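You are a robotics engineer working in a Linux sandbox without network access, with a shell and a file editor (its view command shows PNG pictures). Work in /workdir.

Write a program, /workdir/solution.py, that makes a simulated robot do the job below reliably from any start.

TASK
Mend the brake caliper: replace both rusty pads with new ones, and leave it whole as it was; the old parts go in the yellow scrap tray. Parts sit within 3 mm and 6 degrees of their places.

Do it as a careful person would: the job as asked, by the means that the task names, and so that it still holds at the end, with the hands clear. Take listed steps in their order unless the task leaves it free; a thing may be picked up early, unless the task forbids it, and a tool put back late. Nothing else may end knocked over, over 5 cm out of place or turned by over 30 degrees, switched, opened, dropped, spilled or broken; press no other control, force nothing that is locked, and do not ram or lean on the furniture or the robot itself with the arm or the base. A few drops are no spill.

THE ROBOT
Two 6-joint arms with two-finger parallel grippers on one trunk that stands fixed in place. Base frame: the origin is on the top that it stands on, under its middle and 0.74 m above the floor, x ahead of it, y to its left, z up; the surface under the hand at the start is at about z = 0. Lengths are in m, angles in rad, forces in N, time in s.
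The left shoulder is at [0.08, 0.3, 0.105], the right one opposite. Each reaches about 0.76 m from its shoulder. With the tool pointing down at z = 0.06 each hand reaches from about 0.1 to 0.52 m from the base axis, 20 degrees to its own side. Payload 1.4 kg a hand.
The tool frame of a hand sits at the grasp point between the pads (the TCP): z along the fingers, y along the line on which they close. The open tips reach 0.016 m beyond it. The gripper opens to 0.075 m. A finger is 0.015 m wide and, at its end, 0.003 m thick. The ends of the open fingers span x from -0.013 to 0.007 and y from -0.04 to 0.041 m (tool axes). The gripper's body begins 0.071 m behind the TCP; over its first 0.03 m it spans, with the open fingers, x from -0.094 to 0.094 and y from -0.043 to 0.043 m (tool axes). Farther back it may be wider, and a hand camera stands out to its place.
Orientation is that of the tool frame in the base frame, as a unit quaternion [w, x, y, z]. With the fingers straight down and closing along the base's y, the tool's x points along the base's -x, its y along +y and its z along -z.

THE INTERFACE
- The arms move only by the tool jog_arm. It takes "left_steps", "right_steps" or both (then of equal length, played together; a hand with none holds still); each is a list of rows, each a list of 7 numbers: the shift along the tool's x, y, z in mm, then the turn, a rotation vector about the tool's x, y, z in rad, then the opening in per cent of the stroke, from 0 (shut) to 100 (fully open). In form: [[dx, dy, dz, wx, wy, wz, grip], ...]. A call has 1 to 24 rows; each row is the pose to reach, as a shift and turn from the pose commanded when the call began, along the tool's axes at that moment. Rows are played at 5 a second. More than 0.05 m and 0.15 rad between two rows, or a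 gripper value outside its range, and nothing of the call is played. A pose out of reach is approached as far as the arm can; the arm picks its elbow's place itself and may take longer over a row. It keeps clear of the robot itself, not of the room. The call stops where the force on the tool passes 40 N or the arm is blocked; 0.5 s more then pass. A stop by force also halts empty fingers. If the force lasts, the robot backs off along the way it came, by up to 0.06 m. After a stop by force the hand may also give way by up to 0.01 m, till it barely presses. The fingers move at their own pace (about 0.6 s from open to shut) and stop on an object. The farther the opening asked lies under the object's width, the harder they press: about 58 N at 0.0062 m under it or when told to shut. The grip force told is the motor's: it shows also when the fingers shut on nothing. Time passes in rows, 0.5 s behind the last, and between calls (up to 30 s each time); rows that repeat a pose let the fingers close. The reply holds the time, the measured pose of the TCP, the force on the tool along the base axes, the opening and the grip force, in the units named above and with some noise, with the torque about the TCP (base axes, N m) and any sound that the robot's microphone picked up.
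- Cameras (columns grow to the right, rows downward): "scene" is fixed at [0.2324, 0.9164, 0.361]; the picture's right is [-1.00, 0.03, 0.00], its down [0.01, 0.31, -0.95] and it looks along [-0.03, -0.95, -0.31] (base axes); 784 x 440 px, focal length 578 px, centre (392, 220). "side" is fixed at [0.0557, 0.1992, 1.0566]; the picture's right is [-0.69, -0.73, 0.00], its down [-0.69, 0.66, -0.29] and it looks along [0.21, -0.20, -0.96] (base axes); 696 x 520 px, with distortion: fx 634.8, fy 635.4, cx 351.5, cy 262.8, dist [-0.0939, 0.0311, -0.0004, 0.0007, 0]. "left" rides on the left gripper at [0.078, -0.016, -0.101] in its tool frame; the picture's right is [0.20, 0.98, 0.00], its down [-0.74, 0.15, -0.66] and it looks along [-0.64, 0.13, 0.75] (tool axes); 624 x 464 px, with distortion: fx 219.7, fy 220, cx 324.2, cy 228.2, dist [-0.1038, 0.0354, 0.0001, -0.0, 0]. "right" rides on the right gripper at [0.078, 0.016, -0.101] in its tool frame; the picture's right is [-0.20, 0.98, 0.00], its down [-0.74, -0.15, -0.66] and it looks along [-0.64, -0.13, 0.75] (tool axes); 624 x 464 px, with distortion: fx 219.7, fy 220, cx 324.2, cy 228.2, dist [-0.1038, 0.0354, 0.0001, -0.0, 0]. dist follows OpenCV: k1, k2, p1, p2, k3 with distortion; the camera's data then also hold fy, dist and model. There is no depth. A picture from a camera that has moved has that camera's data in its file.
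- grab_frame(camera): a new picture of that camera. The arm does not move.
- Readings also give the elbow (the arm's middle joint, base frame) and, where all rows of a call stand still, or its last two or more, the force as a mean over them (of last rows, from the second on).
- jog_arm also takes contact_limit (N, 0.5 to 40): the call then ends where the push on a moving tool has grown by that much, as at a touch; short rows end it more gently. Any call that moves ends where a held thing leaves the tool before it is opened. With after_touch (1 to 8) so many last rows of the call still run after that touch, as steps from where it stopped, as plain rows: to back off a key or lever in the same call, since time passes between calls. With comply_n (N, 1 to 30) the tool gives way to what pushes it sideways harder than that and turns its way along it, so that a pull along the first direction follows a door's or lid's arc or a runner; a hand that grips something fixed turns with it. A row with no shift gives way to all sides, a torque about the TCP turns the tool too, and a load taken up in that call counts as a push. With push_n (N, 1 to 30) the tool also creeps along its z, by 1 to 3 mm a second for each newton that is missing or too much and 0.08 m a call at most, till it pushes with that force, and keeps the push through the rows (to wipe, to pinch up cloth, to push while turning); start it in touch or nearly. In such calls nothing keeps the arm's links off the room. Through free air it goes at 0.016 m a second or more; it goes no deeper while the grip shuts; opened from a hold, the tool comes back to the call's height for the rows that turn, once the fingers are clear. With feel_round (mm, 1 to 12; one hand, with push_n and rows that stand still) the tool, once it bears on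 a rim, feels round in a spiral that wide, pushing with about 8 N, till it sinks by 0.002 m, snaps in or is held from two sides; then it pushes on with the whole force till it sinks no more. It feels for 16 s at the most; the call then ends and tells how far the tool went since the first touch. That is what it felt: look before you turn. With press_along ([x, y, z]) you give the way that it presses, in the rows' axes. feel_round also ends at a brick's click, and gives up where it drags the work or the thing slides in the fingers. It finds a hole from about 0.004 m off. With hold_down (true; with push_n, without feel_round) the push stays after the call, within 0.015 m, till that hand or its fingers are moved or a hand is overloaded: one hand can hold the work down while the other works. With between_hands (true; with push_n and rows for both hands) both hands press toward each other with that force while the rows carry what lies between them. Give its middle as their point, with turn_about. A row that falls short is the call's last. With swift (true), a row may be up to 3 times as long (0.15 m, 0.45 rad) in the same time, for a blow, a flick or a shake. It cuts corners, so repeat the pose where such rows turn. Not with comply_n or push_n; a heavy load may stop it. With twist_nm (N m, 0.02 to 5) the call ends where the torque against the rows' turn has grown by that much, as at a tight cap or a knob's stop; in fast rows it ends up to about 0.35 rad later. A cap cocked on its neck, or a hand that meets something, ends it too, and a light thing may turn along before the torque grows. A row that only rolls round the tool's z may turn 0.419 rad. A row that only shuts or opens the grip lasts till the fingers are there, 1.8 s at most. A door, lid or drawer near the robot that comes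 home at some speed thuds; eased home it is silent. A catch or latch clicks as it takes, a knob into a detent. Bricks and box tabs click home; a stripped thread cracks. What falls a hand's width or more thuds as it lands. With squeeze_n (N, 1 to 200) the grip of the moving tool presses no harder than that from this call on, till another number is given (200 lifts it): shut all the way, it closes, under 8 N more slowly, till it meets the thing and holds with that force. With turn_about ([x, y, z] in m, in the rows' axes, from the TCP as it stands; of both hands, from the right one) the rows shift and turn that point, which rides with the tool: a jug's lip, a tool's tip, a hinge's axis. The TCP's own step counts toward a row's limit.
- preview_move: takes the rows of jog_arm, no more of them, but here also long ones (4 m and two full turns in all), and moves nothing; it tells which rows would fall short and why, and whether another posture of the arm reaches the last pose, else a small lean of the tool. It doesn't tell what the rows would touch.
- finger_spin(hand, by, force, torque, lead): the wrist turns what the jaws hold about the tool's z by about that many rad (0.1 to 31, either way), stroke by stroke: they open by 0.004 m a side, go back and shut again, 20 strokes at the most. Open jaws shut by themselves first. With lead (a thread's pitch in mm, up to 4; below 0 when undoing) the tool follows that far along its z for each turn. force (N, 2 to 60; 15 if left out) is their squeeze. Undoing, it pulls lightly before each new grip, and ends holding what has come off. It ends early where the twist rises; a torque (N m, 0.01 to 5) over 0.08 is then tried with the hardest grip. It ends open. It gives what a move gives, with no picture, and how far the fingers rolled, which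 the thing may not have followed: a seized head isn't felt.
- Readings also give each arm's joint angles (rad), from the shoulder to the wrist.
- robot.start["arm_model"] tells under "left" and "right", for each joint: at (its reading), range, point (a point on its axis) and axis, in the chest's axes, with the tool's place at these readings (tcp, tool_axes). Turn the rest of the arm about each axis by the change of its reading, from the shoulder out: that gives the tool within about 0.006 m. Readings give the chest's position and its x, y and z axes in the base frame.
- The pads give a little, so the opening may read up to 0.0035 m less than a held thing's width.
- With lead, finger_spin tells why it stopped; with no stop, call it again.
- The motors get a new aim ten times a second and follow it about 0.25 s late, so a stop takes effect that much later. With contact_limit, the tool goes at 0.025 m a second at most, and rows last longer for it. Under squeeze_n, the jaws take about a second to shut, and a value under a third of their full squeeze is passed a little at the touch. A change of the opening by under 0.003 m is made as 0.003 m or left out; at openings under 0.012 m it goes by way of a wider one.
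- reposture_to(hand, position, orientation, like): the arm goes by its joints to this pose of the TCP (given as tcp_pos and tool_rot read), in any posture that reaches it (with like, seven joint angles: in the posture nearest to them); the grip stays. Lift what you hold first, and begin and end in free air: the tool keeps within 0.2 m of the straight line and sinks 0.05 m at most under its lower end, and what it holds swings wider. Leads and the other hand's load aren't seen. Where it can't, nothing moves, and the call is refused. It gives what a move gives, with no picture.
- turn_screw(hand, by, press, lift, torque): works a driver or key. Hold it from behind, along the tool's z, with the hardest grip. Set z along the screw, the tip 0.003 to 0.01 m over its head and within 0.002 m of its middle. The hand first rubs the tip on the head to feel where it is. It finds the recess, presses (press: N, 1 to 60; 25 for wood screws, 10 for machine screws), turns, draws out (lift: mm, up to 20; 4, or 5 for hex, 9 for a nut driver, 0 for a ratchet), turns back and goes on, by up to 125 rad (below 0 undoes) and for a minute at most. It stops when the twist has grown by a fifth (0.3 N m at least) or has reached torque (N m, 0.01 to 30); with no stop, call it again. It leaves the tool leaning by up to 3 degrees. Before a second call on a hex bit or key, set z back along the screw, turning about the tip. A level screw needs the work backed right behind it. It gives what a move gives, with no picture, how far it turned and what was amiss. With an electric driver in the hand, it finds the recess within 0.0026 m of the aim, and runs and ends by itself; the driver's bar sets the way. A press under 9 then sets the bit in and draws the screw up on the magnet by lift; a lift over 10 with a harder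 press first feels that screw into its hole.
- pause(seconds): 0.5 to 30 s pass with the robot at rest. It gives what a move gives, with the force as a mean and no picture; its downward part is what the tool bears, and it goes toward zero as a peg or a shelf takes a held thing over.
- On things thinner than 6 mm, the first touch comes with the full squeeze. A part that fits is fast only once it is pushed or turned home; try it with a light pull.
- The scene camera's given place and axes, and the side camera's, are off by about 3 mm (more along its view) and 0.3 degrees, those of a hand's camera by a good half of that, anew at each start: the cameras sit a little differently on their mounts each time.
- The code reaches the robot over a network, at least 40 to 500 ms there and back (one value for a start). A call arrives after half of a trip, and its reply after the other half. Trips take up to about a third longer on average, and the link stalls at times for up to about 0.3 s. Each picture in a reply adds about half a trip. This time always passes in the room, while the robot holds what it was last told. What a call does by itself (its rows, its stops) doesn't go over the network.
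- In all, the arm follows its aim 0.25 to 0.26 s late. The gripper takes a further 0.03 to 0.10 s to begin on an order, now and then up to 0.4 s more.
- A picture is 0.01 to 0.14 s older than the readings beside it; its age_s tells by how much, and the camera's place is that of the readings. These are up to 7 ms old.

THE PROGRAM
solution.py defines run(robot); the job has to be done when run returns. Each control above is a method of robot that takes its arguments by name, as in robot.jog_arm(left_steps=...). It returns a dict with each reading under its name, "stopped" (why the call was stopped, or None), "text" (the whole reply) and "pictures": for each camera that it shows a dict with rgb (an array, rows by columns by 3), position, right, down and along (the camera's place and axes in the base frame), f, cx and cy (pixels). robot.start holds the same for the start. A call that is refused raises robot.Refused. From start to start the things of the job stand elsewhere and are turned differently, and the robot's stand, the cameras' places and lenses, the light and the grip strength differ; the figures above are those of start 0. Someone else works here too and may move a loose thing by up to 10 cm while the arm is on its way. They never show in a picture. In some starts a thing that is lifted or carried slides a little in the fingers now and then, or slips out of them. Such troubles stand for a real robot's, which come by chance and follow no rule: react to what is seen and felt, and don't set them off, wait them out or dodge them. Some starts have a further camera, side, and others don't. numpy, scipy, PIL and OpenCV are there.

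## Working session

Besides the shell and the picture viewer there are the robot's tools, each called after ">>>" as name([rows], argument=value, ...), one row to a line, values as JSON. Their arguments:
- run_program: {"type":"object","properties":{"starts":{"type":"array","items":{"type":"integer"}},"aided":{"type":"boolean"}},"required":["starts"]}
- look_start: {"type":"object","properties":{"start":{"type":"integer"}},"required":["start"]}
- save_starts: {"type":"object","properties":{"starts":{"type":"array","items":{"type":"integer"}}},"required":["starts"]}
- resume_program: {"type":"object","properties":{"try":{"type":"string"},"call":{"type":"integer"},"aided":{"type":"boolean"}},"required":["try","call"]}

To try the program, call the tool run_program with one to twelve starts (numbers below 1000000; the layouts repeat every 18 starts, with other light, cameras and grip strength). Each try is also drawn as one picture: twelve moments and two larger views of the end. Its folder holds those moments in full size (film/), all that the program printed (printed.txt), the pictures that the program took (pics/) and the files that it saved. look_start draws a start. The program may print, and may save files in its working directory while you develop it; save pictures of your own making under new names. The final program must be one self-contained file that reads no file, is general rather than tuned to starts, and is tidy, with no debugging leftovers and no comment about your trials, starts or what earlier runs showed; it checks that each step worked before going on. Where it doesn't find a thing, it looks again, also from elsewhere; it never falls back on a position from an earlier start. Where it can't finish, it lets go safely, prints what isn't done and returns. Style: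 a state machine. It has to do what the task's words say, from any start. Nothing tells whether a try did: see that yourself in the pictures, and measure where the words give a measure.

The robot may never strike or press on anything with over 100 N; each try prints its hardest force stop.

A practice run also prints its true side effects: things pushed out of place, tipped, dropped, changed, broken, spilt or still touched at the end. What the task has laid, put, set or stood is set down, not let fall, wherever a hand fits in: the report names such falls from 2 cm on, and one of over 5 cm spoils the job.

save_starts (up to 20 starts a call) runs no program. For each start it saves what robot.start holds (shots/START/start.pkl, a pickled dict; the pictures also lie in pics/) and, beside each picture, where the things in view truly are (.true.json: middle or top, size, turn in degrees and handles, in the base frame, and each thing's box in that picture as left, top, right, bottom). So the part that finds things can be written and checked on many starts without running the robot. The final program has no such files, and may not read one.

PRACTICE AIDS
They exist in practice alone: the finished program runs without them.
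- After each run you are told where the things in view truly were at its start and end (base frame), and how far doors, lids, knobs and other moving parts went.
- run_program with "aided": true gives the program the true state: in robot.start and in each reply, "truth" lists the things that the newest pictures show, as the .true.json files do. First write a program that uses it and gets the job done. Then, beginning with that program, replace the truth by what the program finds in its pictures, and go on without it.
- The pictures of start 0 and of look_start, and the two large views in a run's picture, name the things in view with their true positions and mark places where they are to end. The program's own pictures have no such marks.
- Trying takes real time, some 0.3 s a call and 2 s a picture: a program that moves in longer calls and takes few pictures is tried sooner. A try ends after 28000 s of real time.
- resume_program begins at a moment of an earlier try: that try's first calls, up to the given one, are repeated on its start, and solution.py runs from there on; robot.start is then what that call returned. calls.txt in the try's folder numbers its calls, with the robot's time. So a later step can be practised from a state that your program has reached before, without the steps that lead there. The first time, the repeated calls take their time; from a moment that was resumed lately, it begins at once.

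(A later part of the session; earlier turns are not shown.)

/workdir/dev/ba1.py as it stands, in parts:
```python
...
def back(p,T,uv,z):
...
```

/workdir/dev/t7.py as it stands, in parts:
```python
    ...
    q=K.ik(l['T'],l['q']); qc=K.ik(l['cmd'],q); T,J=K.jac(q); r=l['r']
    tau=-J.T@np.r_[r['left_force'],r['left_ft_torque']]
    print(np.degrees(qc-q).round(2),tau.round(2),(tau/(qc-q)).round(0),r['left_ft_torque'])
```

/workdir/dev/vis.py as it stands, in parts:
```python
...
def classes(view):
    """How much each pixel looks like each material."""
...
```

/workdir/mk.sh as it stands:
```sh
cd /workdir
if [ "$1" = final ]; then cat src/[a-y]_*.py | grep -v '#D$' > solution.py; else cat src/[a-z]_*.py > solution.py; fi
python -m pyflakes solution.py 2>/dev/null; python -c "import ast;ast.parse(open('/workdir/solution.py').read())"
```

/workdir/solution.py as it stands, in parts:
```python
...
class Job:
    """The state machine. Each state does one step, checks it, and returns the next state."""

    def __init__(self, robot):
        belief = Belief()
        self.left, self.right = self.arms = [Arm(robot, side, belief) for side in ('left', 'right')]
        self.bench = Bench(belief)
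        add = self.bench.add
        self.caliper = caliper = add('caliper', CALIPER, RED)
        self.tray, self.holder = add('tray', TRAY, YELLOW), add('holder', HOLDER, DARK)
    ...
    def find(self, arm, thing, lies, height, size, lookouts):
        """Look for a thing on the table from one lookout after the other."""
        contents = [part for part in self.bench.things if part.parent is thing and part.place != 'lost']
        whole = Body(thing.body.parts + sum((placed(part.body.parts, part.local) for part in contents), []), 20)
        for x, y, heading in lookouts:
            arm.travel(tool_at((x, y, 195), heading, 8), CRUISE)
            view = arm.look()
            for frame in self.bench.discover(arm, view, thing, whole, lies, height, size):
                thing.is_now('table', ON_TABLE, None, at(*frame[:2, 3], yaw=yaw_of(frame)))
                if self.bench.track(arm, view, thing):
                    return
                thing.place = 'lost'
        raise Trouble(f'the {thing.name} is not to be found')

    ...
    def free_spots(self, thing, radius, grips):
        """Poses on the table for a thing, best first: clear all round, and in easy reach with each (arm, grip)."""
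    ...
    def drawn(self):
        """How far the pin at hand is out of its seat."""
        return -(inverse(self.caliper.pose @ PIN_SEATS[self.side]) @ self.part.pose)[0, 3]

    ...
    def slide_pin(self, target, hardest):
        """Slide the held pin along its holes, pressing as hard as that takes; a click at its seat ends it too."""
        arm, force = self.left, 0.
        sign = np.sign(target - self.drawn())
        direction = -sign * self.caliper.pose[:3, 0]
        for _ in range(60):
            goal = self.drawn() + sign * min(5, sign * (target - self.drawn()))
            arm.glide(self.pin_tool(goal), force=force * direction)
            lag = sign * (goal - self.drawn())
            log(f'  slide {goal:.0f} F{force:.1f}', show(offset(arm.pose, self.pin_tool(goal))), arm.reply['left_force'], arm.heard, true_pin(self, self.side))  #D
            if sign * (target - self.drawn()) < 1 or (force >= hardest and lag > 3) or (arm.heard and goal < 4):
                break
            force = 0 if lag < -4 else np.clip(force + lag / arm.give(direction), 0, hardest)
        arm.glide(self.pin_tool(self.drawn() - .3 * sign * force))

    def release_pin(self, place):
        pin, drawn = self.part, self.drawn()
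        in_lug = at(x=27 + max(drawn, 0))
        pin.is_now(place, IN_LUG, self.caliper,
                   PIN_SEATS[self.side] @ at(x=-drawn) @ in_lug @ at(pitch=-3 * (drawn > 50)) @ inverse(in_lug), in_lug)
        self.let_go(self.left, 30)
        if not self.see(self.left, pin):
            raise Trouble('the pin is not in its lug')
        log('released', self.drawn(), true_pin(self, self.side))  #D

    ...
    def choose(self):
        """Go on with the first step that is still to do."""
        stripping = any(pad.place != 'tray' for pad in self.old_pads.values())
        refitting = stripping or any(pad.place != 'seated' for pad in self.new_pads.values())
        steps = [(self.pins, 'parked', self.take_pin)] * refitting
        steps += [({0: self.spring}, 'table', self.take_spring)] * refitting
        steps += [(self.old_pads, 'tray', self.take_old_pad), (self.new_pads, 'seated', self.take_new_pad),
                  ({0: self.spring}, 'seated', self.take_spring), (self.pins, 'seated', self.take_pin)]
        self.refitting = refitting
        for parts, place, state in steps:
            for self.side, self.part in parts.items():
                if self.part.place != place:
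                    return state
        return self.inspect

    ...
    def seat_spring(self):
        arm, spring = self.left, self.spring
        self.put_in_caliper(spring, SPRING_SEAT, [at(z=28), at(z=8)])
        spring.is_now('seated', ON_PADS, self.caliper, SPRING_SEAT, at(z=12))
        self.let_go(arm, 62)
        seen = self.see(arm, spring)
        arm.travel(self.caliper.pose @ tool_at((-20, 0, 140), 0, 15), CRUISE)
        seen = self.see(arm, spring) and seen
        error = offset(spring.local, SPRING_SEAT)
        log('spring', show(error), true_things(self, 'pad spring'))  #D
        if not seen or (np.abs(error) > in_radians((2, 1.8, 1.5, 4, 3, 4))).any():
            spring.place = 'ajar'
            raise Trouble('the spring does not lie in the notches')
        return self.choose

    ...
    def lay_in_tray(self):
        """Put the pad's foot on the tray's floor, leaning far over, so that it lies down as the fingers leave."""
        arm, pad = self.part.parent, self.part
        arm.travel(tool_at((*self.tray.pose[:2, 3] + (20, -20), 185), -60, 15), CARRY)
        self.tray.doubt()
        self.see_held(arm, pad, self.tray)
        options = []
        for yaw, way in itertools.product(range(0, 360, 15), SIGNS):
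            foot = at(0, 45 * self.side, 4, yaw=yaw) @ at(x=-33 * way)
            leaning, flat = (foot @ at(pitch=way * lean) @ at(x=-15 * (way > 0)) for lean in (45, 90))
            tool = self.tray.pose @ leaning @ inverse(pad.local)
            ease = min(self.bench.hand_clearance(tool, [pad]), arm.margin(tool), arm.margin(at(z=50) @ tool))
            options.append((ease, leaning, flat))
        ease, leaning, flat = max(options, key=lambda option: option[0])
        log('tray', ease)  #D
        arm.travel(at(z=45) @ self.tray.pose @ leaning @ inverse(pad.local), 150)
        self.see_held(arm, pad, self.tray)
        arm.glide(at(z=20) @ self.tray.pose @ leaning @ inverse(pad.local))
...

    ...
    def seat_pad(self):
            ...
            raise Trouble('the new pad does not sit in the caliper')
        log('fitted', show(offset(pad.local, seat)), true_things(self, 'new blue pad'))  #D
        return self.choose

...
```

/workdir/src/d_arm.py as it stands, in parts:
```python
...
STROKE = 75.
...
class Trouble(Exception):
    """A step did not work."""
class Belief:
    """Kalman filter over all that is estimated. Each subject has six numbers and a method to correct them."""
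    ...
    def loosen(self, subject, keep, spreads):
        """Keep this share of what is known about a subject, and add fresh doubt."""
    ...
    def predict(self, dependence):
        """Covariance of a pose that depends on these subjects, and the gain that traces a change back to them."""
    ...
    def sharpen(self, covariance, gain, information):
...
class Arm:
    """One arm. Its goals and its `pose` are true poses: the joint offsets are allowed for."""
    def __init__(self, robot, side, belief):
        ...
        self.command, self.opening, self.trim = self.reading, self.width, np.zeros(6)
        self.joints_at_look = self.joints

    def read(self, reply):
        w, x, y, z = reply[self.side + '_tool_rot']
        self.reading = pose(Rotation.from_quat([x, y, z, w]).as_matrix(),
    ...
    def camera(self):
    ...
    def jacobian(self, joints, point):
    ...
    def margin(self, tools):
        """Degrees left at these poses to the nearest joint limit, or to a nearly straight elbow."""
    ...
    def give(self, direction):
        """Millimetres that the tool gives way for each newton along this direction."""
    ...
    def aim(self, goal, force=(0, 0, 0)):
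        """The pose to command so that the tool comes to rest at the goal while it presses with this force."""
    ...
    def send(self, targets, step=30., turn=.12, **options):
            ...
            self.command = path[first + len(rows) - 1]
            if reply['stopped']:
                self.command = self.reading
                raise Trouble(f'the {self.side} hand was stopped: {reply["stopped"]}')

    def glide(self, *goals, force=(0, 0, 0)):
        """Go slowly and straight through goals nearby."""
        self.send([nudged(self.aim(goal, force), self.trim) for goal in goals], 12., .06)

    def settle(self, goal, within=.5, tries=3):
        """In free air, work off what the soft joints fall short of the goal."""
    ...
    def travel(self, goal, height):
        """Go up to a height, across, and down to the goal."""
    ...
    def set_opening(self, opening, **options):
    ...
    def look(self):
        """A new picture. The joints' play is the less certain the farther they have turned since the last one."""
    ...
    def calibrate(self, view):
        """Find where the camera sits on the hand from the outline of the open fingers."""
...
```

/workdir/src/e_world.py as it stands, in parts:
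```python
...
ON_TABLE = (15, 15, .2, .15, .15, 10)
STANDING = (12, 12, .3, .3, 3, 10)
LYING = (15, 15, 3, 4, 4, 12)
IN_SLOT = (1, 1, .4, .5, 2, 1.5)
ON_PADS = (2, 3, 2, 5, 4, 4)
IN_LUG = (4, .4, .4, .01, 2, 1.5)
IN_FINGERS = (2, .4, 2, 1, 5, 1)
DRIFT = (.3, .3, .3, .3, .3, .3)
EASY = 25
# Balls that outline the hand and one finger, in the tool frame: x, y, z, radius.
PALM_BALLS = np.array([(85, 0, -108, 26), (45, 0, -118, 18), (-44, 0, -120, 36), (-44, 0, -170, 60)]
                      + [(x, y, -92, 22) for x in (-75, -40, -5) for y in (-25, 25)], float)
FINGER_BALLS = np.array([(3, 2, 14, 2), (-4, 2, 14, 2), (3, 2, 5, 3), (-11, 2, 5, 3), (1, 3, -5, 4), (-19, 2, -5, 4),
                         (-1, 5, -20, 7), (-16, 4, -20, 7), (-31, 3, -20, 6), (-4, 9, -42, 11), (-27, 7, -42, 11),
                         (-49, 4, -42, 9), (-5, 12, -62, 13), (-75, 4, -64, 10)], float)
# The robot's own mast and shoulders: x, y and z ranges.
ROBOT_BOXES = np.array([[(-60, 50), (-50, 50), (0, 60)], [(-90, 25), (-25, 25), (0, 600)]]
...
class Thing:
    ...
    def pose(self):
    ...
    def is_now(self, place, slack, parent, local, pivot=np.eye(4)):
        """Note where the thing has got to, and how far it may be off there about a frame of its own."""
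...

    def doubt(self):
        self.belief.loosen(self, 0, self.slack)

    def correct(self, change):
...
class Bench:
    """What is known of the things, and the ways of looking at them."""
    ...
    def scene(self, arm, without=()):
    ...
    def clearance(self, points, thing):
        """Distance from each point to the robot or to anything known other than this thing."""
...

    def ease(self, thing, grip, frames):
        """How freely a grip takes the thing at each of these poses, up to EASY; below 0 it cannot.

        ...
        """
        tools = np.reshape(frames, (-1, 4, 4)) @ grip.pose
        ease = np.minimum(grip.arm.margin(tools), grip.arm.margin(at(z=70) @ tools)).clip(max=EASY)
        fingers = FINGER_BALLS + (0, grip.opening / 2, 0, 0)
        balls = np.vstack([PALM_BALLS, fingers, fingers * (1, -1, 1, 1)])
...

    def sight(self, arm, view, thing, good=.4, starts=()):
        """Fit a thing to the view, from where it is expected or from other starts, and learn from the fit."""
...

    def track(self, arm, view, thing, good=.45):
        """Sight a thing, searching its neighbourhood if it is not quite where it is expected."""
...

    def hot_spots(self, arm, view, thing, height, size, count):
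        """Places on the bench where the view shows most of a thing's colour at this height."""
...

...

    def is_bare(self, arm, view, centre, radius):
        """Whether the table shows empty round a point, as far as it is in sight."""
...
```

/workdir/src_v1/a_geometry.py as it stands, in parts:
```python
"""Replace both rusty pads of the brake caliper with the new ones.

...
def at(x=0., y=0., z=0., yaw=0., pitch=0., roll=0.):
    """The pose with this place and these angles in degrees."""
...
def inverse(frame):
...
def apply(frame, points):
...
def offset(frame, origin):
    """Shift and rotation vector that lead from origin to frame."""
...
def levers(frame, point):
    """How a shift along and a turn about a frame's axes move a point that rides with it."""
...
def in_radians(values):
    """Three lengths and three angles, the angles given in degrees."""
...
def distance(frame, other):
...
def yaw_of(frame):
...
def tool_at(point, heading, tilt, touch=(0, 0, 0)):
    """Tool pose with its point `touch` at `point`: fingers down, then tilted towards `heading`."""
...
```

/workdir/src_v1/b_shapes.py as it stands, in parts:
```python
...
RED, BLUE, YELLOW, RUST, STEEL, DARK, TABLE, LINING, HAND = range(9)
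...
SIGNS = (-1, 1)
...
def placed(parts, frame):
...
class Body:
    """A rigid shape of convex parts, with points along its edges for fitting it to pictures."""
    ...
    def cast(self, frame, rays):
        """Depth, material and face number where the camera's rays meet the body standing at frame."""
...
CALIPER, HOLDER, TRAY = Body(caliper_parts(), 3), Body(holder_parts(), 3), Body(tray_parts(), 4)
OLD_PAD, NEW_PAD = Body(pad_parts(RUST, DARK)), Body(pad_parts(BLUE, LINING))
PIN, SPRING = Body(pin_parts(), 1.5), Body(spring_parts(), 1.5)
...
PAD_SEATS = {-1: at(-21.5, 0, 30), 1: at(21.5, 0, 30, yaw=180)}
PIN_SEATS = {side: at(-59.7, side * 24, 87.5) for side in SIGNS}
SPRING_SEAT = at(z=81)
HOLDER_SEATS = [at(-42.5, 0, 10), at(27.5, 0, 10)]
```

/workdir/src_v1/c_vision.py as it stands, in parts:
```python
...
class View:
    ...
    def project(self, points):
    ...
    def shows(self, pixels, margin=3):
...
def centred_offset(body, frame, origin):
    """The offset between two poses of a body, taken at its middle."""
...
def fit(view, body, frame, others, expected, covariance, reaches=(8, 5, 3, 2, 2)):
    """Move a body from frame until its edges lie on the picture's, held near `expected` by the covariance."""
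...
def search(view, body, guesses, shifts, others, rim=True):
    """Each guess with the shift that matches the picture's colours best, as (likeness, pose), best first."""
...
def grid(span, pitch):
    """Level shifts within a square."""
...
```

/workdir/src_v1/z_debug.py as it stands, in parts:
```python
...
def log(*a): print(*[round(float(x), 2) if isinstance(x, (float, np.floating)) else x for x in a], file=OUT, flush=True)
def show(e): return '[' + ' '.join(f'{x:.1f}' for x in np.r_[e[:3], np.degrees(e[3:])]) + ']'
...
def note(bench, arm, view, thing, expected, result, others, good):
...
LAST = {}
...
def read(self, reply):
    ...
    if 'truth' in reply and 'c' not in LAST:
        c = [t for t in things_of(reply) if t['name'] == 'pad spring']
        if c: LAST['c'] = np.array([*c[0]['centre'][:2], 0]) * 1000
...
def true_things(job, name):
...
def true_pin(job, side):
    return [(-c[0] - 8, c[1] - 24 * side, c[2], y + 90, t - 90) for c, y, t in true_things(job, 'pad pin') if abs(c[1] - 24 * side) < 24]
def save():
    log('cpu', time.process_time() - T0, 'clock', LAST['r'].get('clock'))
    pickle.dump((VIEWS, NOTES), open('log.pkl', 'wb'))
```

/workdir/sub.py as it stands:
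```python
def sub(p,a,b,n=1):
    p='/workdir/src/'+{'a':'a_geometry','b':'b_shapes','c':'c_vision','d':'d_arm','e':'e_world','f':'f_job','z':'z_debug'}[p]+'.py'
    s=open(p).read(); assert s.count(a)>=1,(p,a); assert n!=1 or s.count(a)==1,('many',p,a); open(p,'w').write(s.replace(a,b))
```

View /workdir/v/c.png

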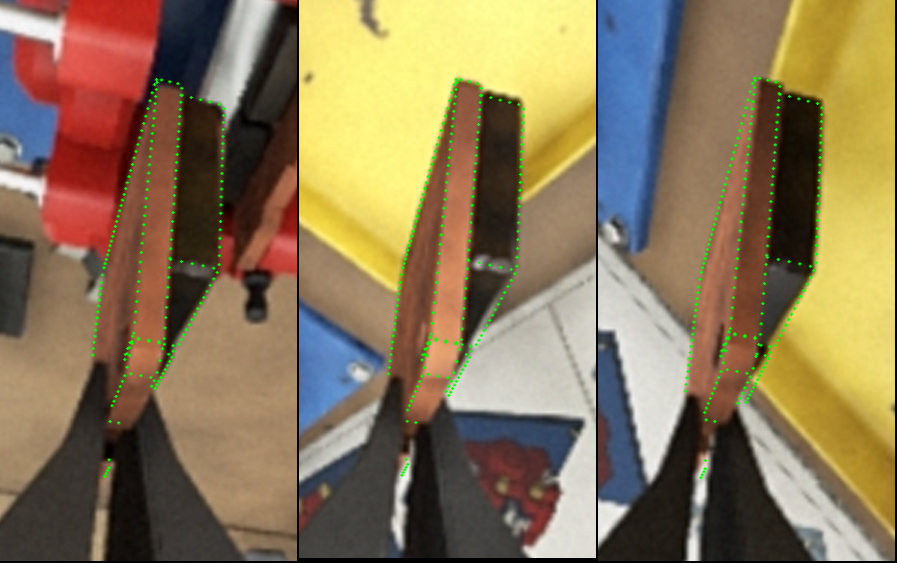

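```bash
cd /workdir && cat > src/f_job.py <<'E'
# --------------------------------------------------------------------------- the job

CRUISE, CARRY = 135, 175          # heights of the tool when it is empty and when it carries something
TILT = 30                         # of the left hand at the caliper
TOUCH = (-2, 0, 10)               # where the fingers take a thing, in the tool frame
PARKED = 69.5                     # how far a pin is drawn to clear the pads and still hang in its lug
HARDEST = 30                      # newtons on a pin
FOOTPRINT = 42                    # radius of the bare table that a part is set down on
FAIR = 6                          # the ease that is good enough
PATIENCE = 20                     # troubles before the job is given up
REST = {'left': tool_at((260, 300, 175), 0, 0), 'right': tool_at((250, -300, 175), 0, 0)}

Grip = namedtuple('Grip', 'arm pose opening width squeeze')


def head_grip(arm):
    """The fingers on two flats of a pin's head."""
    return Grip(arm, tool_at((5.7, 0, 0), 0, TILT, (-1.5, 0, 8)), 30, 13.5, 200)


def bar_grip(arm, heading=-90, tilt=TILT):
    """The fingers on the ends of the spring's bar."""
    return Grip(arm, tool_at((0, 0, 12.5), heading, tilt, TOUCH), 64, 50, 20)


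def plate_grip(arm, heading, tilt=TILT):
    """The fingers on both faces of a pad's back plate, under its notch."""
    return Grip(arm, tool_at((2.5, 0, 58), heading, tilt, TOUCH), 24, 5, 200)


def side_grip(arm, heading, tilt):
    """The fingers on both sides of a pad: on the plate if they come from its back, else on the lining."""
    from_back = (heading == 0) == (tilt > 0)
    return Grip(arm, tool_at((3 if from_back else 14, 0, 32), heading, tilt, TOUCH), STROKE, 64, 200)


def turned(lies, step):
    return [at(yaw=yaw) @ lie for lie in lies for yaw in range(0, 360, step)]


def pin_in_lug(side, drawn):
    """The pose of a pin that is drawn so far, drooping once it is out of the far lug, and the point it hangs by."""
    lug = at(x=27 + max(drawn, 0))
    return PIN_SEATS[side] @ at(x=-drawn) @ lug @ at(pitch=-3 * (drawn > 50)) @ inverse(lug), lug


class Job:
    """The state machine. Each state does one step, checks it, and returns the next state."""

    def __init__(self, robot):
        belief = Belief()
        self.left, self.right = self.arms = [Arm(robot, side, belief) for side in ('left', 'right')]
        self.bench = Bench(belief)
        add = self.bench.add
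        self.caliper = caliper = add('caliper', CALIPER, RED)
        self.tray, self.holder = add('tray', TRAY, YELLOW), add('holder', HOLDER, DARK)
        self.spring = add('spring', SPRING, STEEL, 'seated', IN_SLOT, caliper, SPRING_SEAT)
        self.pins = {side: add('pin', PIN, YELLOW, 'seated', IN_LUG, caliper, PIN_SEATS[side]) for side in SIGNS}
        self.old_pads = {side: add('old pad', OLD_PAD, RUST, 'seated', IN_SLOT, caliper, PAD_SEATS[side])
                         for side in SIGNS}
        self.new_pads = {side: add('new pad', NEW_PAD, BLUE, 'holder', IN_SLOT, self.holder, HOLDER_SEATS[side])
                         for side in SIGNS}
        self.part = self.side = self.goal = None    # the part at hand, its side of the caliper, where it is to go
        self.grip = self.spots = None               # how it is held, and where it may be set down on its way

    # ---- looking

    def go(self, arm, goal, height):
        """Travel with one arm, the other one out of its way."""
        other = self.right if arm is self.left else self.left
        if distance(other.pose, REST[other.side]) > 50:
            other.travel(REST[other.side], CRUISE)
        arm.travel(goal, CARRY if arm.load and height else height)

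    def lookouts(self, near):
        """Arms and their poses for looking at a place from three sides, and then at the whole table."""
        others = sorted(itertools.product((190, 330), range(-340, 461, 160)), key=lambda p: np.hypot(*(near - p)))
        for place, turn in [(near, 0), (near, -45), (near, 45)] + [(place, 0) for place in others]:
            arm = self.left if place[1] > -40 or self.left.load else self.right
            heading = np.degrees(np.arctan2(*(place - arm.pivots[0, :2])[::-1])) + turn
            tools = [at(*place, yaw=heading) @ tool_at((4 - 3 * tilt, 0, 190), 0, tilt) for tilt in (8, 20, 35)]
            yield from [(arm, tool) for tool in tools if arm.margin(tool) > FAIR][:1]

    def seats(self, thing):
        """The places made for a thing, to which it may have gone back."""
        if thing.body is PIN:
            return [('ajar', IN_LUG, self.caliper, *pin_in_lug(self.side, drawn)) for drawn in range(0, 81, 8)]
        if thing.body is SPRING:
            return [('ajar', ON_PADS, self.caliper, SPRING_SEAT, at(z=12))]
        seats = [('seated', IN_SLOT, self.caliper, PAD_SEATS[self.side])] if thing.body in (OLD_PAD, NEW_PAD) else []
        return seats + [('holder', IN_SLOT, self.holder, HOLDER_SEATS[self.side])] * (thing.body is NEW_PAD)

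    def find(self, thing, near):
        """Look for a thing from one lookout after the other."""
        for arm, tool in self.lookouts(np.array(near, float)):
            self.go(arm, tool, CRUISE)
            view = arm.look()
            for base in (self.caliper, self.tray, self.holder):
                if base.known and view.shows(view.project(apply(inverse(arm.camera), base.pose[:3, 3])), 40):
                    self.bench.track(arm, view, base)
            guesses = self.seats(thing) + self.bench.discover(arm, view, thing, near)
            if self.bench.identify(arm, view, thing, guesses):
                return
        thing.is_now('lost', ON_TABLE, None, at(*near))
        raise Trouble(f'the {thing.name} is not to be found')

    def see(self, arm, thing):
        """Look at a thing afresh, and at what it rests in; what is not there any more counts as lost."""
        view, base = arm.look(), thing.parent or thing
        if not self.bench.track(arm, view, base):
            missing = base
        elif thing is not base and not self.bench.sight(arm, view, thing):
            missing = thing
        else:
            return
        if missing is not self.caliper:
            missing.lose()
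        raise Trouble(f'the {missing.name} is not where it was')

    def see_held(self, target=None):
        """Look at how the part sits in the fingers, and at where it is to go."""
        arm = self.grip.arm
        view = arm.look()
        if not self.bench.follow(arm, view, self.part):
            raise Trouble(f'the {self.part.name} is not in the fingers as it was')
        log('    in hand', show(offset(inverse(self.part.pivot) @ self.grip.pose @ self.part.local @ self.part.pivot, np.eye(4))), round(arm.width, 1))  #D
        if target and not self.bench.track(arm, view, target):
            if target is not self.caliper:
                target.lose()
            raise Trouble(f'the {target.name} is not where it was')
        return view

    # ---- planning

    def grips(self):
        """The grips with which the part at hand can be put in its place, the usual one first, and all its grips."""
        if self.part.body is PIN:
            return [head_grip(self.left)], []
        if self.part.body is SPRING:
            return [bar_grip(self.left)], [bar_grip(*how) for how in itertools.product(self.arms, (-90, 90), (10, 30))]
        every = [plate_grip(*how) for how in itertools.product(self.arms, (-90, 90), range(0, 41, 10))]
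        every += [side_grip(*how) for how in itertools.product(self.arms, (0, 180), (-55, -45, 45, 55, 65))]
        final = [plate_grip(self.left, 90 * self.side)]
        return final + [grip for grip in every if grip.arm is self.left and self.part.body is OLD_PAD], every

    def plan_stopover(self, now, final, every):
        """The best of the grips now for standing the part where a final grip can take it, and the spots for that.

        Where no grip leads there easily, the spots are those from which another grip does.
        """
        part, ease = self.part, self.bench.ease
        spots, room = self.bench.free_spots(part, FOOTPRINT, self.caliper.pose[0, 3] + 40)

        def narrowed(grip, worth):
            return np.minimum(worth, ease(part, grip, spots, worth > 0))

        worth = np.max([narrowed(grip, room) for grip in final[:1]], axis=0)
        for last in (False, True):
            plans = [(grip, narrowed(grip, np.minimum(worth, first))) for grip, first in now]
            grip, best = max(plans, key=lambda plan: plan[1].max())
            if last or best.max() > FAIR:
                break
            worth = np.max([worth] + [narrowed(other, np.minimum(room, narrowed(other, worth).max()))
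                                      for other in every if other.opening < STROKE], axis=0)
        score = best - .02 * np.linalg.norm(spots[:, :3, 3] - part.pose[:3, 3], axis=1)
        log('stopover', grip.arm.side, best.max(), last)  #D
        return grip, [spots[k] for k in np.argsort(-score) if best[k] > 0]

    # ---- handling

    def grasp(self, grip):
        """Come down on the part, looking on the way, and shut the fingers on it."""
        arm, part = grip.arm, self.part
        heights = (30, 0) if part.parent is self.caliper else (85, 30, 0)
        for loose in (part, part.parent):
            if loose not in (None, self.caliper):
                loose.doubt()
        arm.opening = grip.opening
        self.go(arm, at(z=heights[0]) @ part.pose @ grip.pose, CRUISE)
        for height in heights:
            if height < heights[0]:
                arm.glide(at(z=height + 22) @ part.pose @ grip.pose, at(z=height) @ part.pose @ grip.pose)
            self.see(arm, part)
        arm.settle(part.pose @ grip.pose, .7)
        arm.set_opening(0, squeeze_n=grip.squeeze)
        log('grasp', part.name, arm.width, show(offset(arm.pose, part.pose @ grip.pose)))  #D
        if abs(arm.width - grip.width) > 3 + .06 * grip.width:
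            self.let_go(arm, grip.opening)
            raise Trouble(f'the fingers missed the {part.name}')
        plumb = at(*TOUCH, pitch=np.degrees(np.arctan2(-arm.pose[2, 0], -arm.pose[2, 2])))
        part.is_now('held', IN_FINGERS, arm, inverse(grip.pose), grip.pose @ plumb)
        self.grip, arm.load = grip, arm.width

    def lower(self, goal, beyond):
        """Lower the part towards the goal till it bears; returns how far above the goal it stays."""
        arm, part = self.grip.arm, self.part
        tool = goal @ inverse(part.local)
        height = reached = part.pose[2, 3] - goal[2, 3]
        sag = part.pose[2, 3] - (arm.command @ inverse(arm.aim(arm.pose)) @ part.pose)[2, 3] + arm.trim[2]
        height -= sag
        while height > -beyond and reached - height - sag < 3.5:
            height -= np.clip(height - 3, 2.5, 9)
            arm.glide(at(z=height) @ tool)
            reached = part.pose[2, 3] - goal[2, 3]
            log('  lower', round(height), round(sag, 1), show(offset(part.pose, goal)))  #D
        return reached

    @staticmethod
    def let_go(arm, opening):
        """Take the pressure off, open the fingers and go up."""
        arm.load = None
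        arm.glide(arm.pose)
        arm.set_opening(opening)
        arm.glide(at(z=35) @ arm.pose)

    def put_in_caliper(self, seat, way_in):
        """Carry the part over its seat, look at each offset of the way in, and work it down."""
        arm, part = self.left, self.part

        def tool(step=np.eye(4)):
            return self.caliper.pose @ seat @ step @ inverse(part.local)

        self.go(arm, tool(way_in[0]), 0 if distance(arm.pose, tool(way_in[0])) < 30 else CARRY)
        for step in way_in:
            if step is not way_in[0]:
                arm.glide(tool(step))
            self.see_held(self.caliper)
            arm.settle(tool(step))
        for _ in range(3):
            height = self.lower(self.caliper.pose @ seat @ at(x=way_in[-1][0, 3]), 6)
            if height < .5:
                return
            log('jiggle', height)  #D
            circle = ((3, 0), (0, 4), (0, 4), (-2, 0), (0, -4), (0, -4), (0, 0))
            arm.glide(*(tool(at(x, y, height - 5)) for x, y in circle))
        if height > 4:
            arm.glide(tool(way_in[0]))
            part.doubt()
            raise Trouble(f'the {part.name} does not go in')

    def drawn(self):
        """How far the pin at hand is out of its seat."""
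        return -(inverse(self.caliper.pose @ PIN_SEATS[self.side]) @ self.part.pose)[0, 3]

    def pin_tool(self, drawn):
        return self.caliper.pose @ PIN_SEATS[self.side] @ at(x=-drawn) @ inverse(self.part.local)

    def slide_pin(self, target, hardest):
        """Slide the held pin along its holes, pressing as hard as that takes; a click at its seat ends it too."""
        arm, force = self.left, 0.
        sign = np.sign(target - self.drawn())
        direction = -sign * self.caliper.pose[:3, 0]
        for _ in range(60):
            goal = self.drawn() + sign * min(5, sign * (target - self.drawn()))
            arm.glide(self.pin_tool(goal), force=force * direction)
            lag = sign * (goal - self.drawn())
            log(f'  slide {goal:.0f} F{force:.1f}', show(offset(arm.pose, self.pin_tool(goal))), arm.reply['left_force'], arm.heard, true_pin(self, self.side))  #D
            if sign * (target - self.drawn()) < 1 or (force >= hardest and lag > 3) or (arm.heard and goal < 4):
                break
            force = 0 if lag < -4 else np.clip(force + lag / arm.give(direction), 0, hardest)
        arm.glide(self.pin_tool(self.drawn() - .3 * sign * force))

    def release_pin(self, least, most):
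        """Let go of the pin, and see that it is drawn as far as it should be."""
        self.part.is_now('ajar', IN_LUG, self.caliper, *pin_in_lug(self.side, self.drawn()))
        self.let_go(self.left, self.grip.opening)
        self.see(self.left, self.part)
        log('released', self.drawn(), true_pin(self, self.side))  #D
        if not least < self.drawn() < most:
            raise Trouble(f'the pin is not {self.goal} as it should be')
        self.part.place = self.goal

    # ---- states

    def survey(self):
        """Find the cameras' places on the hands, then the caliper, the tray and the holder."""
        for arm in self.arms:
            for heading in (0, 40, -40):
                arm.travel(REST[arm.side] @ at(yaw=heading), 0)
                if arm.calibrate(arm.look()):
                    break
        for thing, near in ((self.caliper, (290, 100)), (self.tray, (280, 300)), (self.holder, (250, -170))):
            if not thing.known:
                self.find(thing, near)
        return self.choose

    def choose(self):
        """Go on with the first step that is still to do."""
        if not self.caliper.known:
            return self.survey
        refit = any(pad.place != 'seated' for pad in self.new_pads.values())
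        spring = {0: self.spring}
        steps = [(self.pins, 'parked', self.park_pin)] * (refit or self.spring.place != 'seated')
        steps += [(spring, 'table', self.set_down)] * refit
        steps += [(self.old_pads, 'tray', self.lay_in_tray), (self.new_pads, 'seated', self.seat_pad),
                  (spring, 'seated', self.seat_spring), (self.pins, 'seated', self.press_pin)]
        for parts, self.goal, put in steps:
            for self.side, self.part in parts.items():
                if self.part.place == 'held':
                    return put if self.spots is None else self.set_down
                if self.part.place != self.goal:
                    return self.take if self.part.known else self.look_for
        return self.inspect

    def look_for(self):
        thing = self.part if self.part.place == 'lost' else self.part.parent
        self.find(thing, thing.pose[:2, 3])
        if thing.body is OLD_PAD and self.bench.lies_in(thing, self.tray):
            thing.is_now('tray', LYING, self.tray, inverse(self.tray.pose) @ thing.pose)
        log('found', thing.name, thing.place, show(offset(thing.pose, np.eye(4))), true_things(self, TRUE_NAMES[thing.name]))  #D
        return self.choose

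    def take(self):
        """Pick the part up: as it is needed if that can be done, else for a stopover on the table."""
        part, (final, every) = self.part, self.grips()
        in_caliper = part.parent is self.caliper
        if part is self.spring and not in_caliper and part.pose[:2, 1] @ (self.left.pivots[0] - part.pose[:3, 3])[:2] < 0:
            part.local = part.local @ at(yaw=180)

        def workable(grips):
            rated = [(grip, self.bench.ease(part, grip, part.pose[None])[0]) for grip in grips]
            return [(final[0], EASY)] if in_caliper else [entry for entry in rated if entry[1] > 0]

        grip, ease = max(workable(final), key=lambda entry: entry[1], default=(None, 0))
        self.spots = None
        if ease < FAIR or self.goal == 'table':
            if not workable(every):
                part.lose()
                raise Trouble(f'there is no way to take the {part.name}')
            grip, self.spots = self.plan_stopover(workable(every), final, every)
        self.grasp(grip)
        if part.body is not PIN:
            height = 76 if in_caliper and part is not self.spring else 28
            grip.arm.glide(*(at(z=height * k / 3) @ grip.arm.pose for k in (1, 2, 3)))
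            self.see_held()
        return self.choose

    def park_pin(self):
        for hardest in (HARDEST, 4, 4, 4):
            self.slide_pin(PARKED, hardest)
            self.see_held(self.caliper)
            self.left.settle(self.pin_tool(self.drawn()))
            log('drawn', self.drawn(), true_pin(self, self.side))  #D
            if abs(self.drawn() - PARKED) < 1.5:
                break
        self.release_pin(PARKED - 3, PARKED + 5)
        return self.choose

    def press_pin(self):
        self.left.settle(self.pin_tool(self.drawn()))
        self.slide_pin(-12, HARDEST)
        self.release_pin(-5, 2)
        return self.choose

    def set_down(self):
        """Stand the part on the first of its spots that shows bare table."""
        arm, part = self.grip.arm, self.part
        while self.spots:
            spot = self.spots[0]
            log('spot', spot[:2, 3], yaw_of(spot))  #D
            self.go(arm, at(z=45) @ spot @ inverse(part.local), CARRY)
            if self.bench.is_bare(arm, self.see_held(), spot[:3, 3], FOOTPRINT):
                arm.glide(at(z=12) @ spot @ inverse(part.local))
                arm.settle(at(z=12) @ spot @ inverse(part.local), 1)
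                self.lower(spot, 14)
                part.is_now('table', ON_TABLE if part is self.spring else STANDING, None, spot)
                self.let_go(arm, self.grip.opening + 2)
                self.see(arm, part)
                return self.choose
            self.spots = [other for other in self.spots if distance(spot, other) > FOOTPRINT]
        raise Trouble(f'there is no room for the {part.name}')

    def lay_in_tray(self):
        """Put the pad's foot on the tray's floor, leaning far over, so that it lies down as the fingers leave."""
        arm, pad, tray = self.left, self.part, self.tray
        if tray.known:
            self.go(arm, tool_at((*tray.pose[:2, 3] + (10, -20), 185), -60, 15), CARRY)
            tray.doubt()
            self.see_held(tray)
        else:
            self.find(tray, tray.pose[:2, 3])
        other = self.old_pads[-self.side]
        taken = (inverse(tray.pose) @ other.pose @ at(*pad.body.middle))[1, 3] if other.place == 'tray' else -self.side
        options = []
        for x, y, yaw, way, lean in itertools.product((-15, 0, 15), (30, 45), range(0, 360, 15), SIGNS, (45, 60, 90)):
            foot = at(x, -np.sign(taken) * y, 4, yaw=yaw) @ at(x=-25 * way)
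            options.append([foot @ at(pitch=way * degrees) @ at(x=-15 * (way > 0)) for degrees in (lean, 90)])
        options = np.array(options)
        ease = self.bench.ease(pad, self.grip._replace(pose=inverse(pad.local)), tray.pose @ options[:, 0])
        leaning, flat = options[(ease.clip(max=2 * FAIR) - 6 * options[:, 0, 2, 2] + .1 * abs(options[:, 0, 1, 3])).argmax()]
        log('tray', ease.max(), leaning[2, 2])  #D
        self.go(arm, at(z=45) @ tray.pose @ leaning @ inverse(pad.local), CARRY)
        self.see_held(tray)
        arm.glide(at(z=20) @ tray.pose @ leaning @ inverse(pad.local))
        self.lower(tray.pose @ leaning, 14)
        pad.is_now('tray', LYING, tray, flat @ at(z=-8), at(*pad.body.middle, pitch=90))
        arm.load = None
        arm.set_opening(self.grip.opening + 6)
        arm.glide(arm.pose @ at(z=-35), at(z=40) @ arm.pose @ at(z=-35))
        view = arm.look()
        self.bench.track(arm, view, tray)
        log('laid', true_things(self, 'rusty pad'))  #D
        if not (self.bench.track(arm, view, pad) and self.bench.lies_in(pad, tray)):
            pad.lose()
        return self.choose

    def seat_pad(self):
        pad, seat = self.part, PAD_SEATS[self.side]
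        self.put_in_caliper(seat, [at(x=5, z=76), at(x=4, z=56), at(x=.8, z=51)])
        pad.is_now('seated', IN_SLOT, self.caliper, seat)
        self.let_go(self.left, 20)
        self.see(self.left, pad)
        log('fitted', show(offset(pad.local, seat)), true_things(self, 'new blue pad'))  #D
        return self.choose

    def seat_spring(self):
        arm, spring = self.left, self.spring
        self.put_in_caliper(SPRING_SEAT, [at(z=28), at(z=8)])
        spring.is_now('ajar', ON_PADS, self.caliper, SPRING_SEAT, at(z=12))
        self.let_go(arm, 62)
        self.see(arm, spring)
        self.go(arm, self.caliper.pose @ tool_at((-20, 0, 140), 0, 15), CRUISE)
        self.see(arm, spring)
        error = offset(spring.local, SPRING_SEAT)
        log('spring', show(error), true_things(self, 'pad spring'))  #D
        if (np.abs(error) > in_radians((2, 1.8, 1.5, 4, 3, 4))).any():
            raise Trouble('the spring does not lie in the notches')
        spring.place = 'seated'
        return self.choose

    def inspect(self):
        self.go(self.left, self.caliper.pose @ tool_at((-20, 0, 140), 0, 15), CRUISE)
        self.see(self.left, self.spring)
        self.go(self.left, REST['left'], CRUISE)
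        return None

    def regroup(self):
        """After a trouble: note what has left the fingers, and raise the empty hands."""
        for arm in self.arms:
            if self.part and self.part.parent is arm and not arm.load:
                self.part.lose()
            if not arm.load and arm.pose[2, 3] < CRUISE:
                arm.glide(at(z=20) @ arm.pose)
        return self.choose

    def give_up(self):
        return None


def run(robot):
    job = Job(robot)
    state, troubles = job.survey, 0
    while state:
        log('==', state.__name__, job.part and job.part.name, job.side, LAST['r'].get('clock')) if state != job.choose else save(False)  #D
        try:
            state = state()
        except (Trouble, robot.Refused) as trouble:
            log('TROUBLE', trouble, true_things(job, TRUE_NAMES[job.part.name]) if job.part else '')  #D
            print(trouble)
            troubles += 1
            state = job.regroup if troubles < 6 else job.give_up
    save()  #D
E
cat > /tmp/e.py <<'E'
exec(open('/workdir/sub.py').read())
sub('b',"HOLDER_SEATS = [at(-42.5, 0, 10), at(27.5, 0, 10)]","HOLDER_SEATS = {side: at(side * 35 - 7.5, 0, 10) for side in SIGNS}")
sub('d',"        self.joints_at_look = self.joints\n\n    def read","        self.joints_at_look = self.joints\n        self.load = None    # the opening at which it has gripped something\n\n    def read")
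sub('d',"""            if reply['stopped']:
                self.command = self.reading
                raise Trouble(f'the {self.side} hand was stopped: {reply["stopped"]}')
""","""            if reply['stopped']:
                self.command = self.reading
            if self.load and (self.width < .8 * self.load - 1 or 'left the tool' in str(reply['stopped'])):
                self.load, self.opening = None, self.load + 14
                raise Trouble(f'something slipped out of the {self.side} hand')
            if reply['stopped']:
                raise Trouble(f'the {self.side} hand was stopped: {reply["stopped"]}')
""")
sub('e',"IN_FINGERS = (2, .4, 2, 1, 5, 1)\n","IN_FINGERS = (1.5, .4, 2, 1, 4, 1)\nSLIDING = (.7, .2, 3, .5, 1.5, .5)\n")
sub('e',"""    def doubt(self):
""","""    def lose(self):
        self.is_now('lost', ON_TABLE, None, self.pose)

    def doubt(self):
""")
sub('e',"def ease(self, thing, grip, frames):","def ease(self, thing, grip, frames, wanted=True):")
sub('e',"""        tools = np.reshape(frames, (-1, 4, 4)) @ grip.pose
        ease = np.minimum(grip.arm.margin(tools), grip.arm.margin(at(z=70) @ tools)).clip(max=EASY)
""","""        tools = frames @ grip.pose
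        ease = np.minimum(grip.arm.margin(tools), grip.arm.margin(at(z=70) @ tools)).clip(max=EASY) * wanted
""")
s=open('/workdir/src/e_world.py').read()
a=s.index("    def sight(self"); b=s.index("    def track(self")
s=s[:a]+'''    def free_spots(self, thing, radius, farthest):
        """Upright poses on the table that leave a thing this much room, and the ease that the room gives."""
        places = np.array([(x, y, 15) for x in np.arange(110, farthest, 15) for y in np.arange(-260, 261, 15)], float)
        room = self.clearance(places, thing) - radius
        turns = np.array([at(yaw=yaw) for yaw in range(0, 360, 15)])
        spots = np.vstack([pose(place=(x, y, 0)) @ turns for x, y, _ in places[room > 0]])
        return spots, np.repeat(room[room > 0] + 2, len(turns)).clip(max=EASY)

    @staticmethod
    def lies_in(thing, tray):
        corners = apply(inverse(tray.pose) @ thing.pose, thing.body.corners)
        return tray.known and (np.abs(corners.mean(0) - tray.body.middle) < (62, 82, 30)).all()

    def measure(self, arm, view, thing, starts=()):
        """Fit a thing to the view, from where it is expected or from other starts."""
        centre, dependence, link = apply(thing.pose, thing.body.middle), {}, thing
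        while isinstance(link, Thing):
            dependence[link], link = levers(link.pose @ link.pivot, centre), link.parent
        if link is not arm:
            dependence[arm.lasting] = dependence[arm.play] = -arm.jacobian(arm.joints + arm.offsets, centre)
        to_camera = np.kron(np.eye(2), arm.camera[:3, :3].T)
        covariance, gain = self.belief.predict({subject: to_camera @ matrix for subject, matrix in dependence.items()})
        expected, others = inverse(arm.camera) @ thing.pose, self.scene(arm, [thing])
        reaches = (10, 7, 5, 3, 2, 2) if thing.parent is None else (6, 4, 3, 2, 2)
        result = max((fit(view, thing.body, start, others, expected, covariance, reaches)
                      for start in starts or [expected]), key=lambda found: found.quality)
        self.last = (expected, result, others)  #D
        return result, covariance, gain

    def sight(self, arm, view, thing, good=.4, starts=()):
        """Measure a thing and, if the fit is good, learn from it."""
        self.belief.loosen(thing, 1, np.minimum(thing.slack / 4, in_radians(DRIFT)))
        result, covariance, gain = self.measure(arm, view, thing, starts)
        note(self, arm, view, thing, *self.last, good)  #D
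        if result.quality < good:
            return False
        for _ in range(3):
            self.belief.correct(gain @ centred_offset(thing.body, result.pose, inverse(arm.camera) @ thing.pose))
        self.belief.sharpen(covariance, gain, result.information / 2)
        return True

    def follow(self, arm, view, thing):
        """Sight a held thing, which may have slid down between the fingers, or else have swung."""
        pivot = inverse(arm.camera) @ thing.pose @ thing.pivot
        for good, spreads, swings in ((.5, SLIDING, [0]), (.35, 3 * np.array(SLIDING), [-12, 0, 12])):
            self.belief.loosen(thing, 1, in_radians(spreads))
            starts = [pivot @ at(z=z, pitch=swing) @ inverse(thing.pivot) for z in (0, 4, 8) for swing in swings]
            if self.sight(arm, view, thing, good, starts):
                return True
        return False

'''+s[b:]
a=s.index("    def hot_spots(self"); b=s.index("    def is_bare(self")
s=s[:a]+'''    def hot_spots(self, arm, view, thing, near, count):
        """Places on the table, rather near than far, where the view shows most of a thing's colour."""
        pitch, size = 4, thing.body.radius
        x, y = np.meshgrid(np.arange(60, 540, pitch), np.arange(-480, 540, pitch))
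        points = apply(inverse(arm.camera), np.c_[x.ravel(), y.ravel(), np.full(x.size, thing.body.middle[2])])
        pixels = view.project(points)
        heat = np.zeros(len(points), np.float32)
        seen = np.flatnonzero(view.shows(pixels) & (points[:, 2] > 30))
        heat[seen] = view.classes[pixels[seen, 1].astype(int), pixels[seen, 0].astype(int), thing.material]
        hot = np.flatnonzero(heat > .3)
        hidden = cast(self.scene(arm, [thing]), points[hot] / points[hot, 2:])[1]
        heat[hot[(hidden == thing.material) | (hidden == HAND)]] = 0
        heat = cv2.GaussianBlur(np.where(heat > .3, heat, 0).reshape(x.shape), (0, 0), size / pitch / 4)
        heat = np.where(heat > .1, heat, 0) / (1 + (np.hypot(x - near[0], y - near[1]) / 200) ** 2)
        spots = []
        while len(spots) < count and heat.max() > 0:
            best = heat.argmax()
            spots.append((x.flat[best], y.flat[best]))
            heat[np.hypot(x - x.flat[best], y - y.flat[best]) < .8 * size] = 0
        return spots

    def discover(self, arm, view, thing, near):
        """Guesses at where a thing rests on the table, from the colours in the view."""
        contents = [part for part in self.things if part.parent is thing]
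        whole = Body(thing.body.parts + sum((placed(part.body.parts, part.local) for part in contents), []), 20)
        to_camera, others = inverse(arm.camera), self.scene(arm, [thing] + contents)
        reach = min(.8 * thing.body.radius, 60)
        shifts = grid(reach, reach / 10) @ to_camera[:3, :3].T
        found = []
        for (x, y), (rest, yaws, slack) in itertools.product(self.hot_spots(arm, view, thing, near, 4), RESTS[thing.body]):
            centred = at(*-apply(rest, thing.body.middle)[:2]) @ rest
            guesses = [to_camera @ at(x, y, yaw=yaw) @ centred for yaw in yaws]
            found += [(score, ('table', slack, None, arm.camera @ frame, inverse(centred)))
                      for score, frame in search(view, whole, guesses, shifts, others)[:2]]
        found.sort(key=lambda entry: -entry[0])
        log('discover', thing.name, [(round(float(s), 2), g[3][:3, 3].round(), round(yaw_of(g[3] @ g[4]))) for s, g in found[:3]])  #D
        return [guess for score, guess in found[:5] if score > .45]

    def identify(self, arm, view, thing, guesses):
        """Take up the guess that fits the view best, if it fits well."""
        qualities = []
        for guess in guesses:
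            thing.is_now(*guess)
            qualities.append(self.measure(arm, view, thing)[0].quality if thing.known else 0)
        log('identify', np.array(qualities))  #D
        if guesses:
            thing.is_now(*guesses[np.argmax(qualities)])
            if self.sight(arm, view, thing, .55):
                return True
        thing.lose()
        return False

'''+s[b:]
s=s.replace("EASY = 25\n","""EASY = 25
# The ways in which each body can rest on the table: its pose, the turns to try, and its slack.
PAD_RESTS = [(np.eye(4), range(0, 360, 15), STANDING), (at(pitch=-90), range(0, 360, 15), LYING),
             (at(z=15, pitch=90), range(0, 360, 15), LYING)]
RESTS = {CALIPER: [(np.eye(4), range(-20, 21, 10), ON_TABLE)], TRAY: [(np.eye(4), range(-90, 90, 10), ON_TABLE)],
         HOLDER: [(np.eye(4), range(0, 360, 10), ON_TABLE)], OLD_PAD: PAD_RESTS, NEW_PAD: PAD_RESTS,
         SPRING: [(np.eye(4), range(0, 180, 10), ON_TABLE)], PIN: [(at(z=6.5, pitch=3), range(0, 360, 10), LYING)]}
""")
open('/workdir/src/e_world.py','w').write(s)
sub('z',"def save():\n    log('cpu'","TRUE_NAMES = {'pin': 'pad pin', 'spring': 'pad spring', 'old pad': 'rusty pad', 'new pad': 'new blue pad', 'tray': 'yellow scrap tray', 'holder': 'pad holder', 'caliper': 'x'}\ndef save(end=True):\n    if end: log('cpu'")
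E
python /tmp/e.py; sh mk.sh
```

```text
(no output)
```

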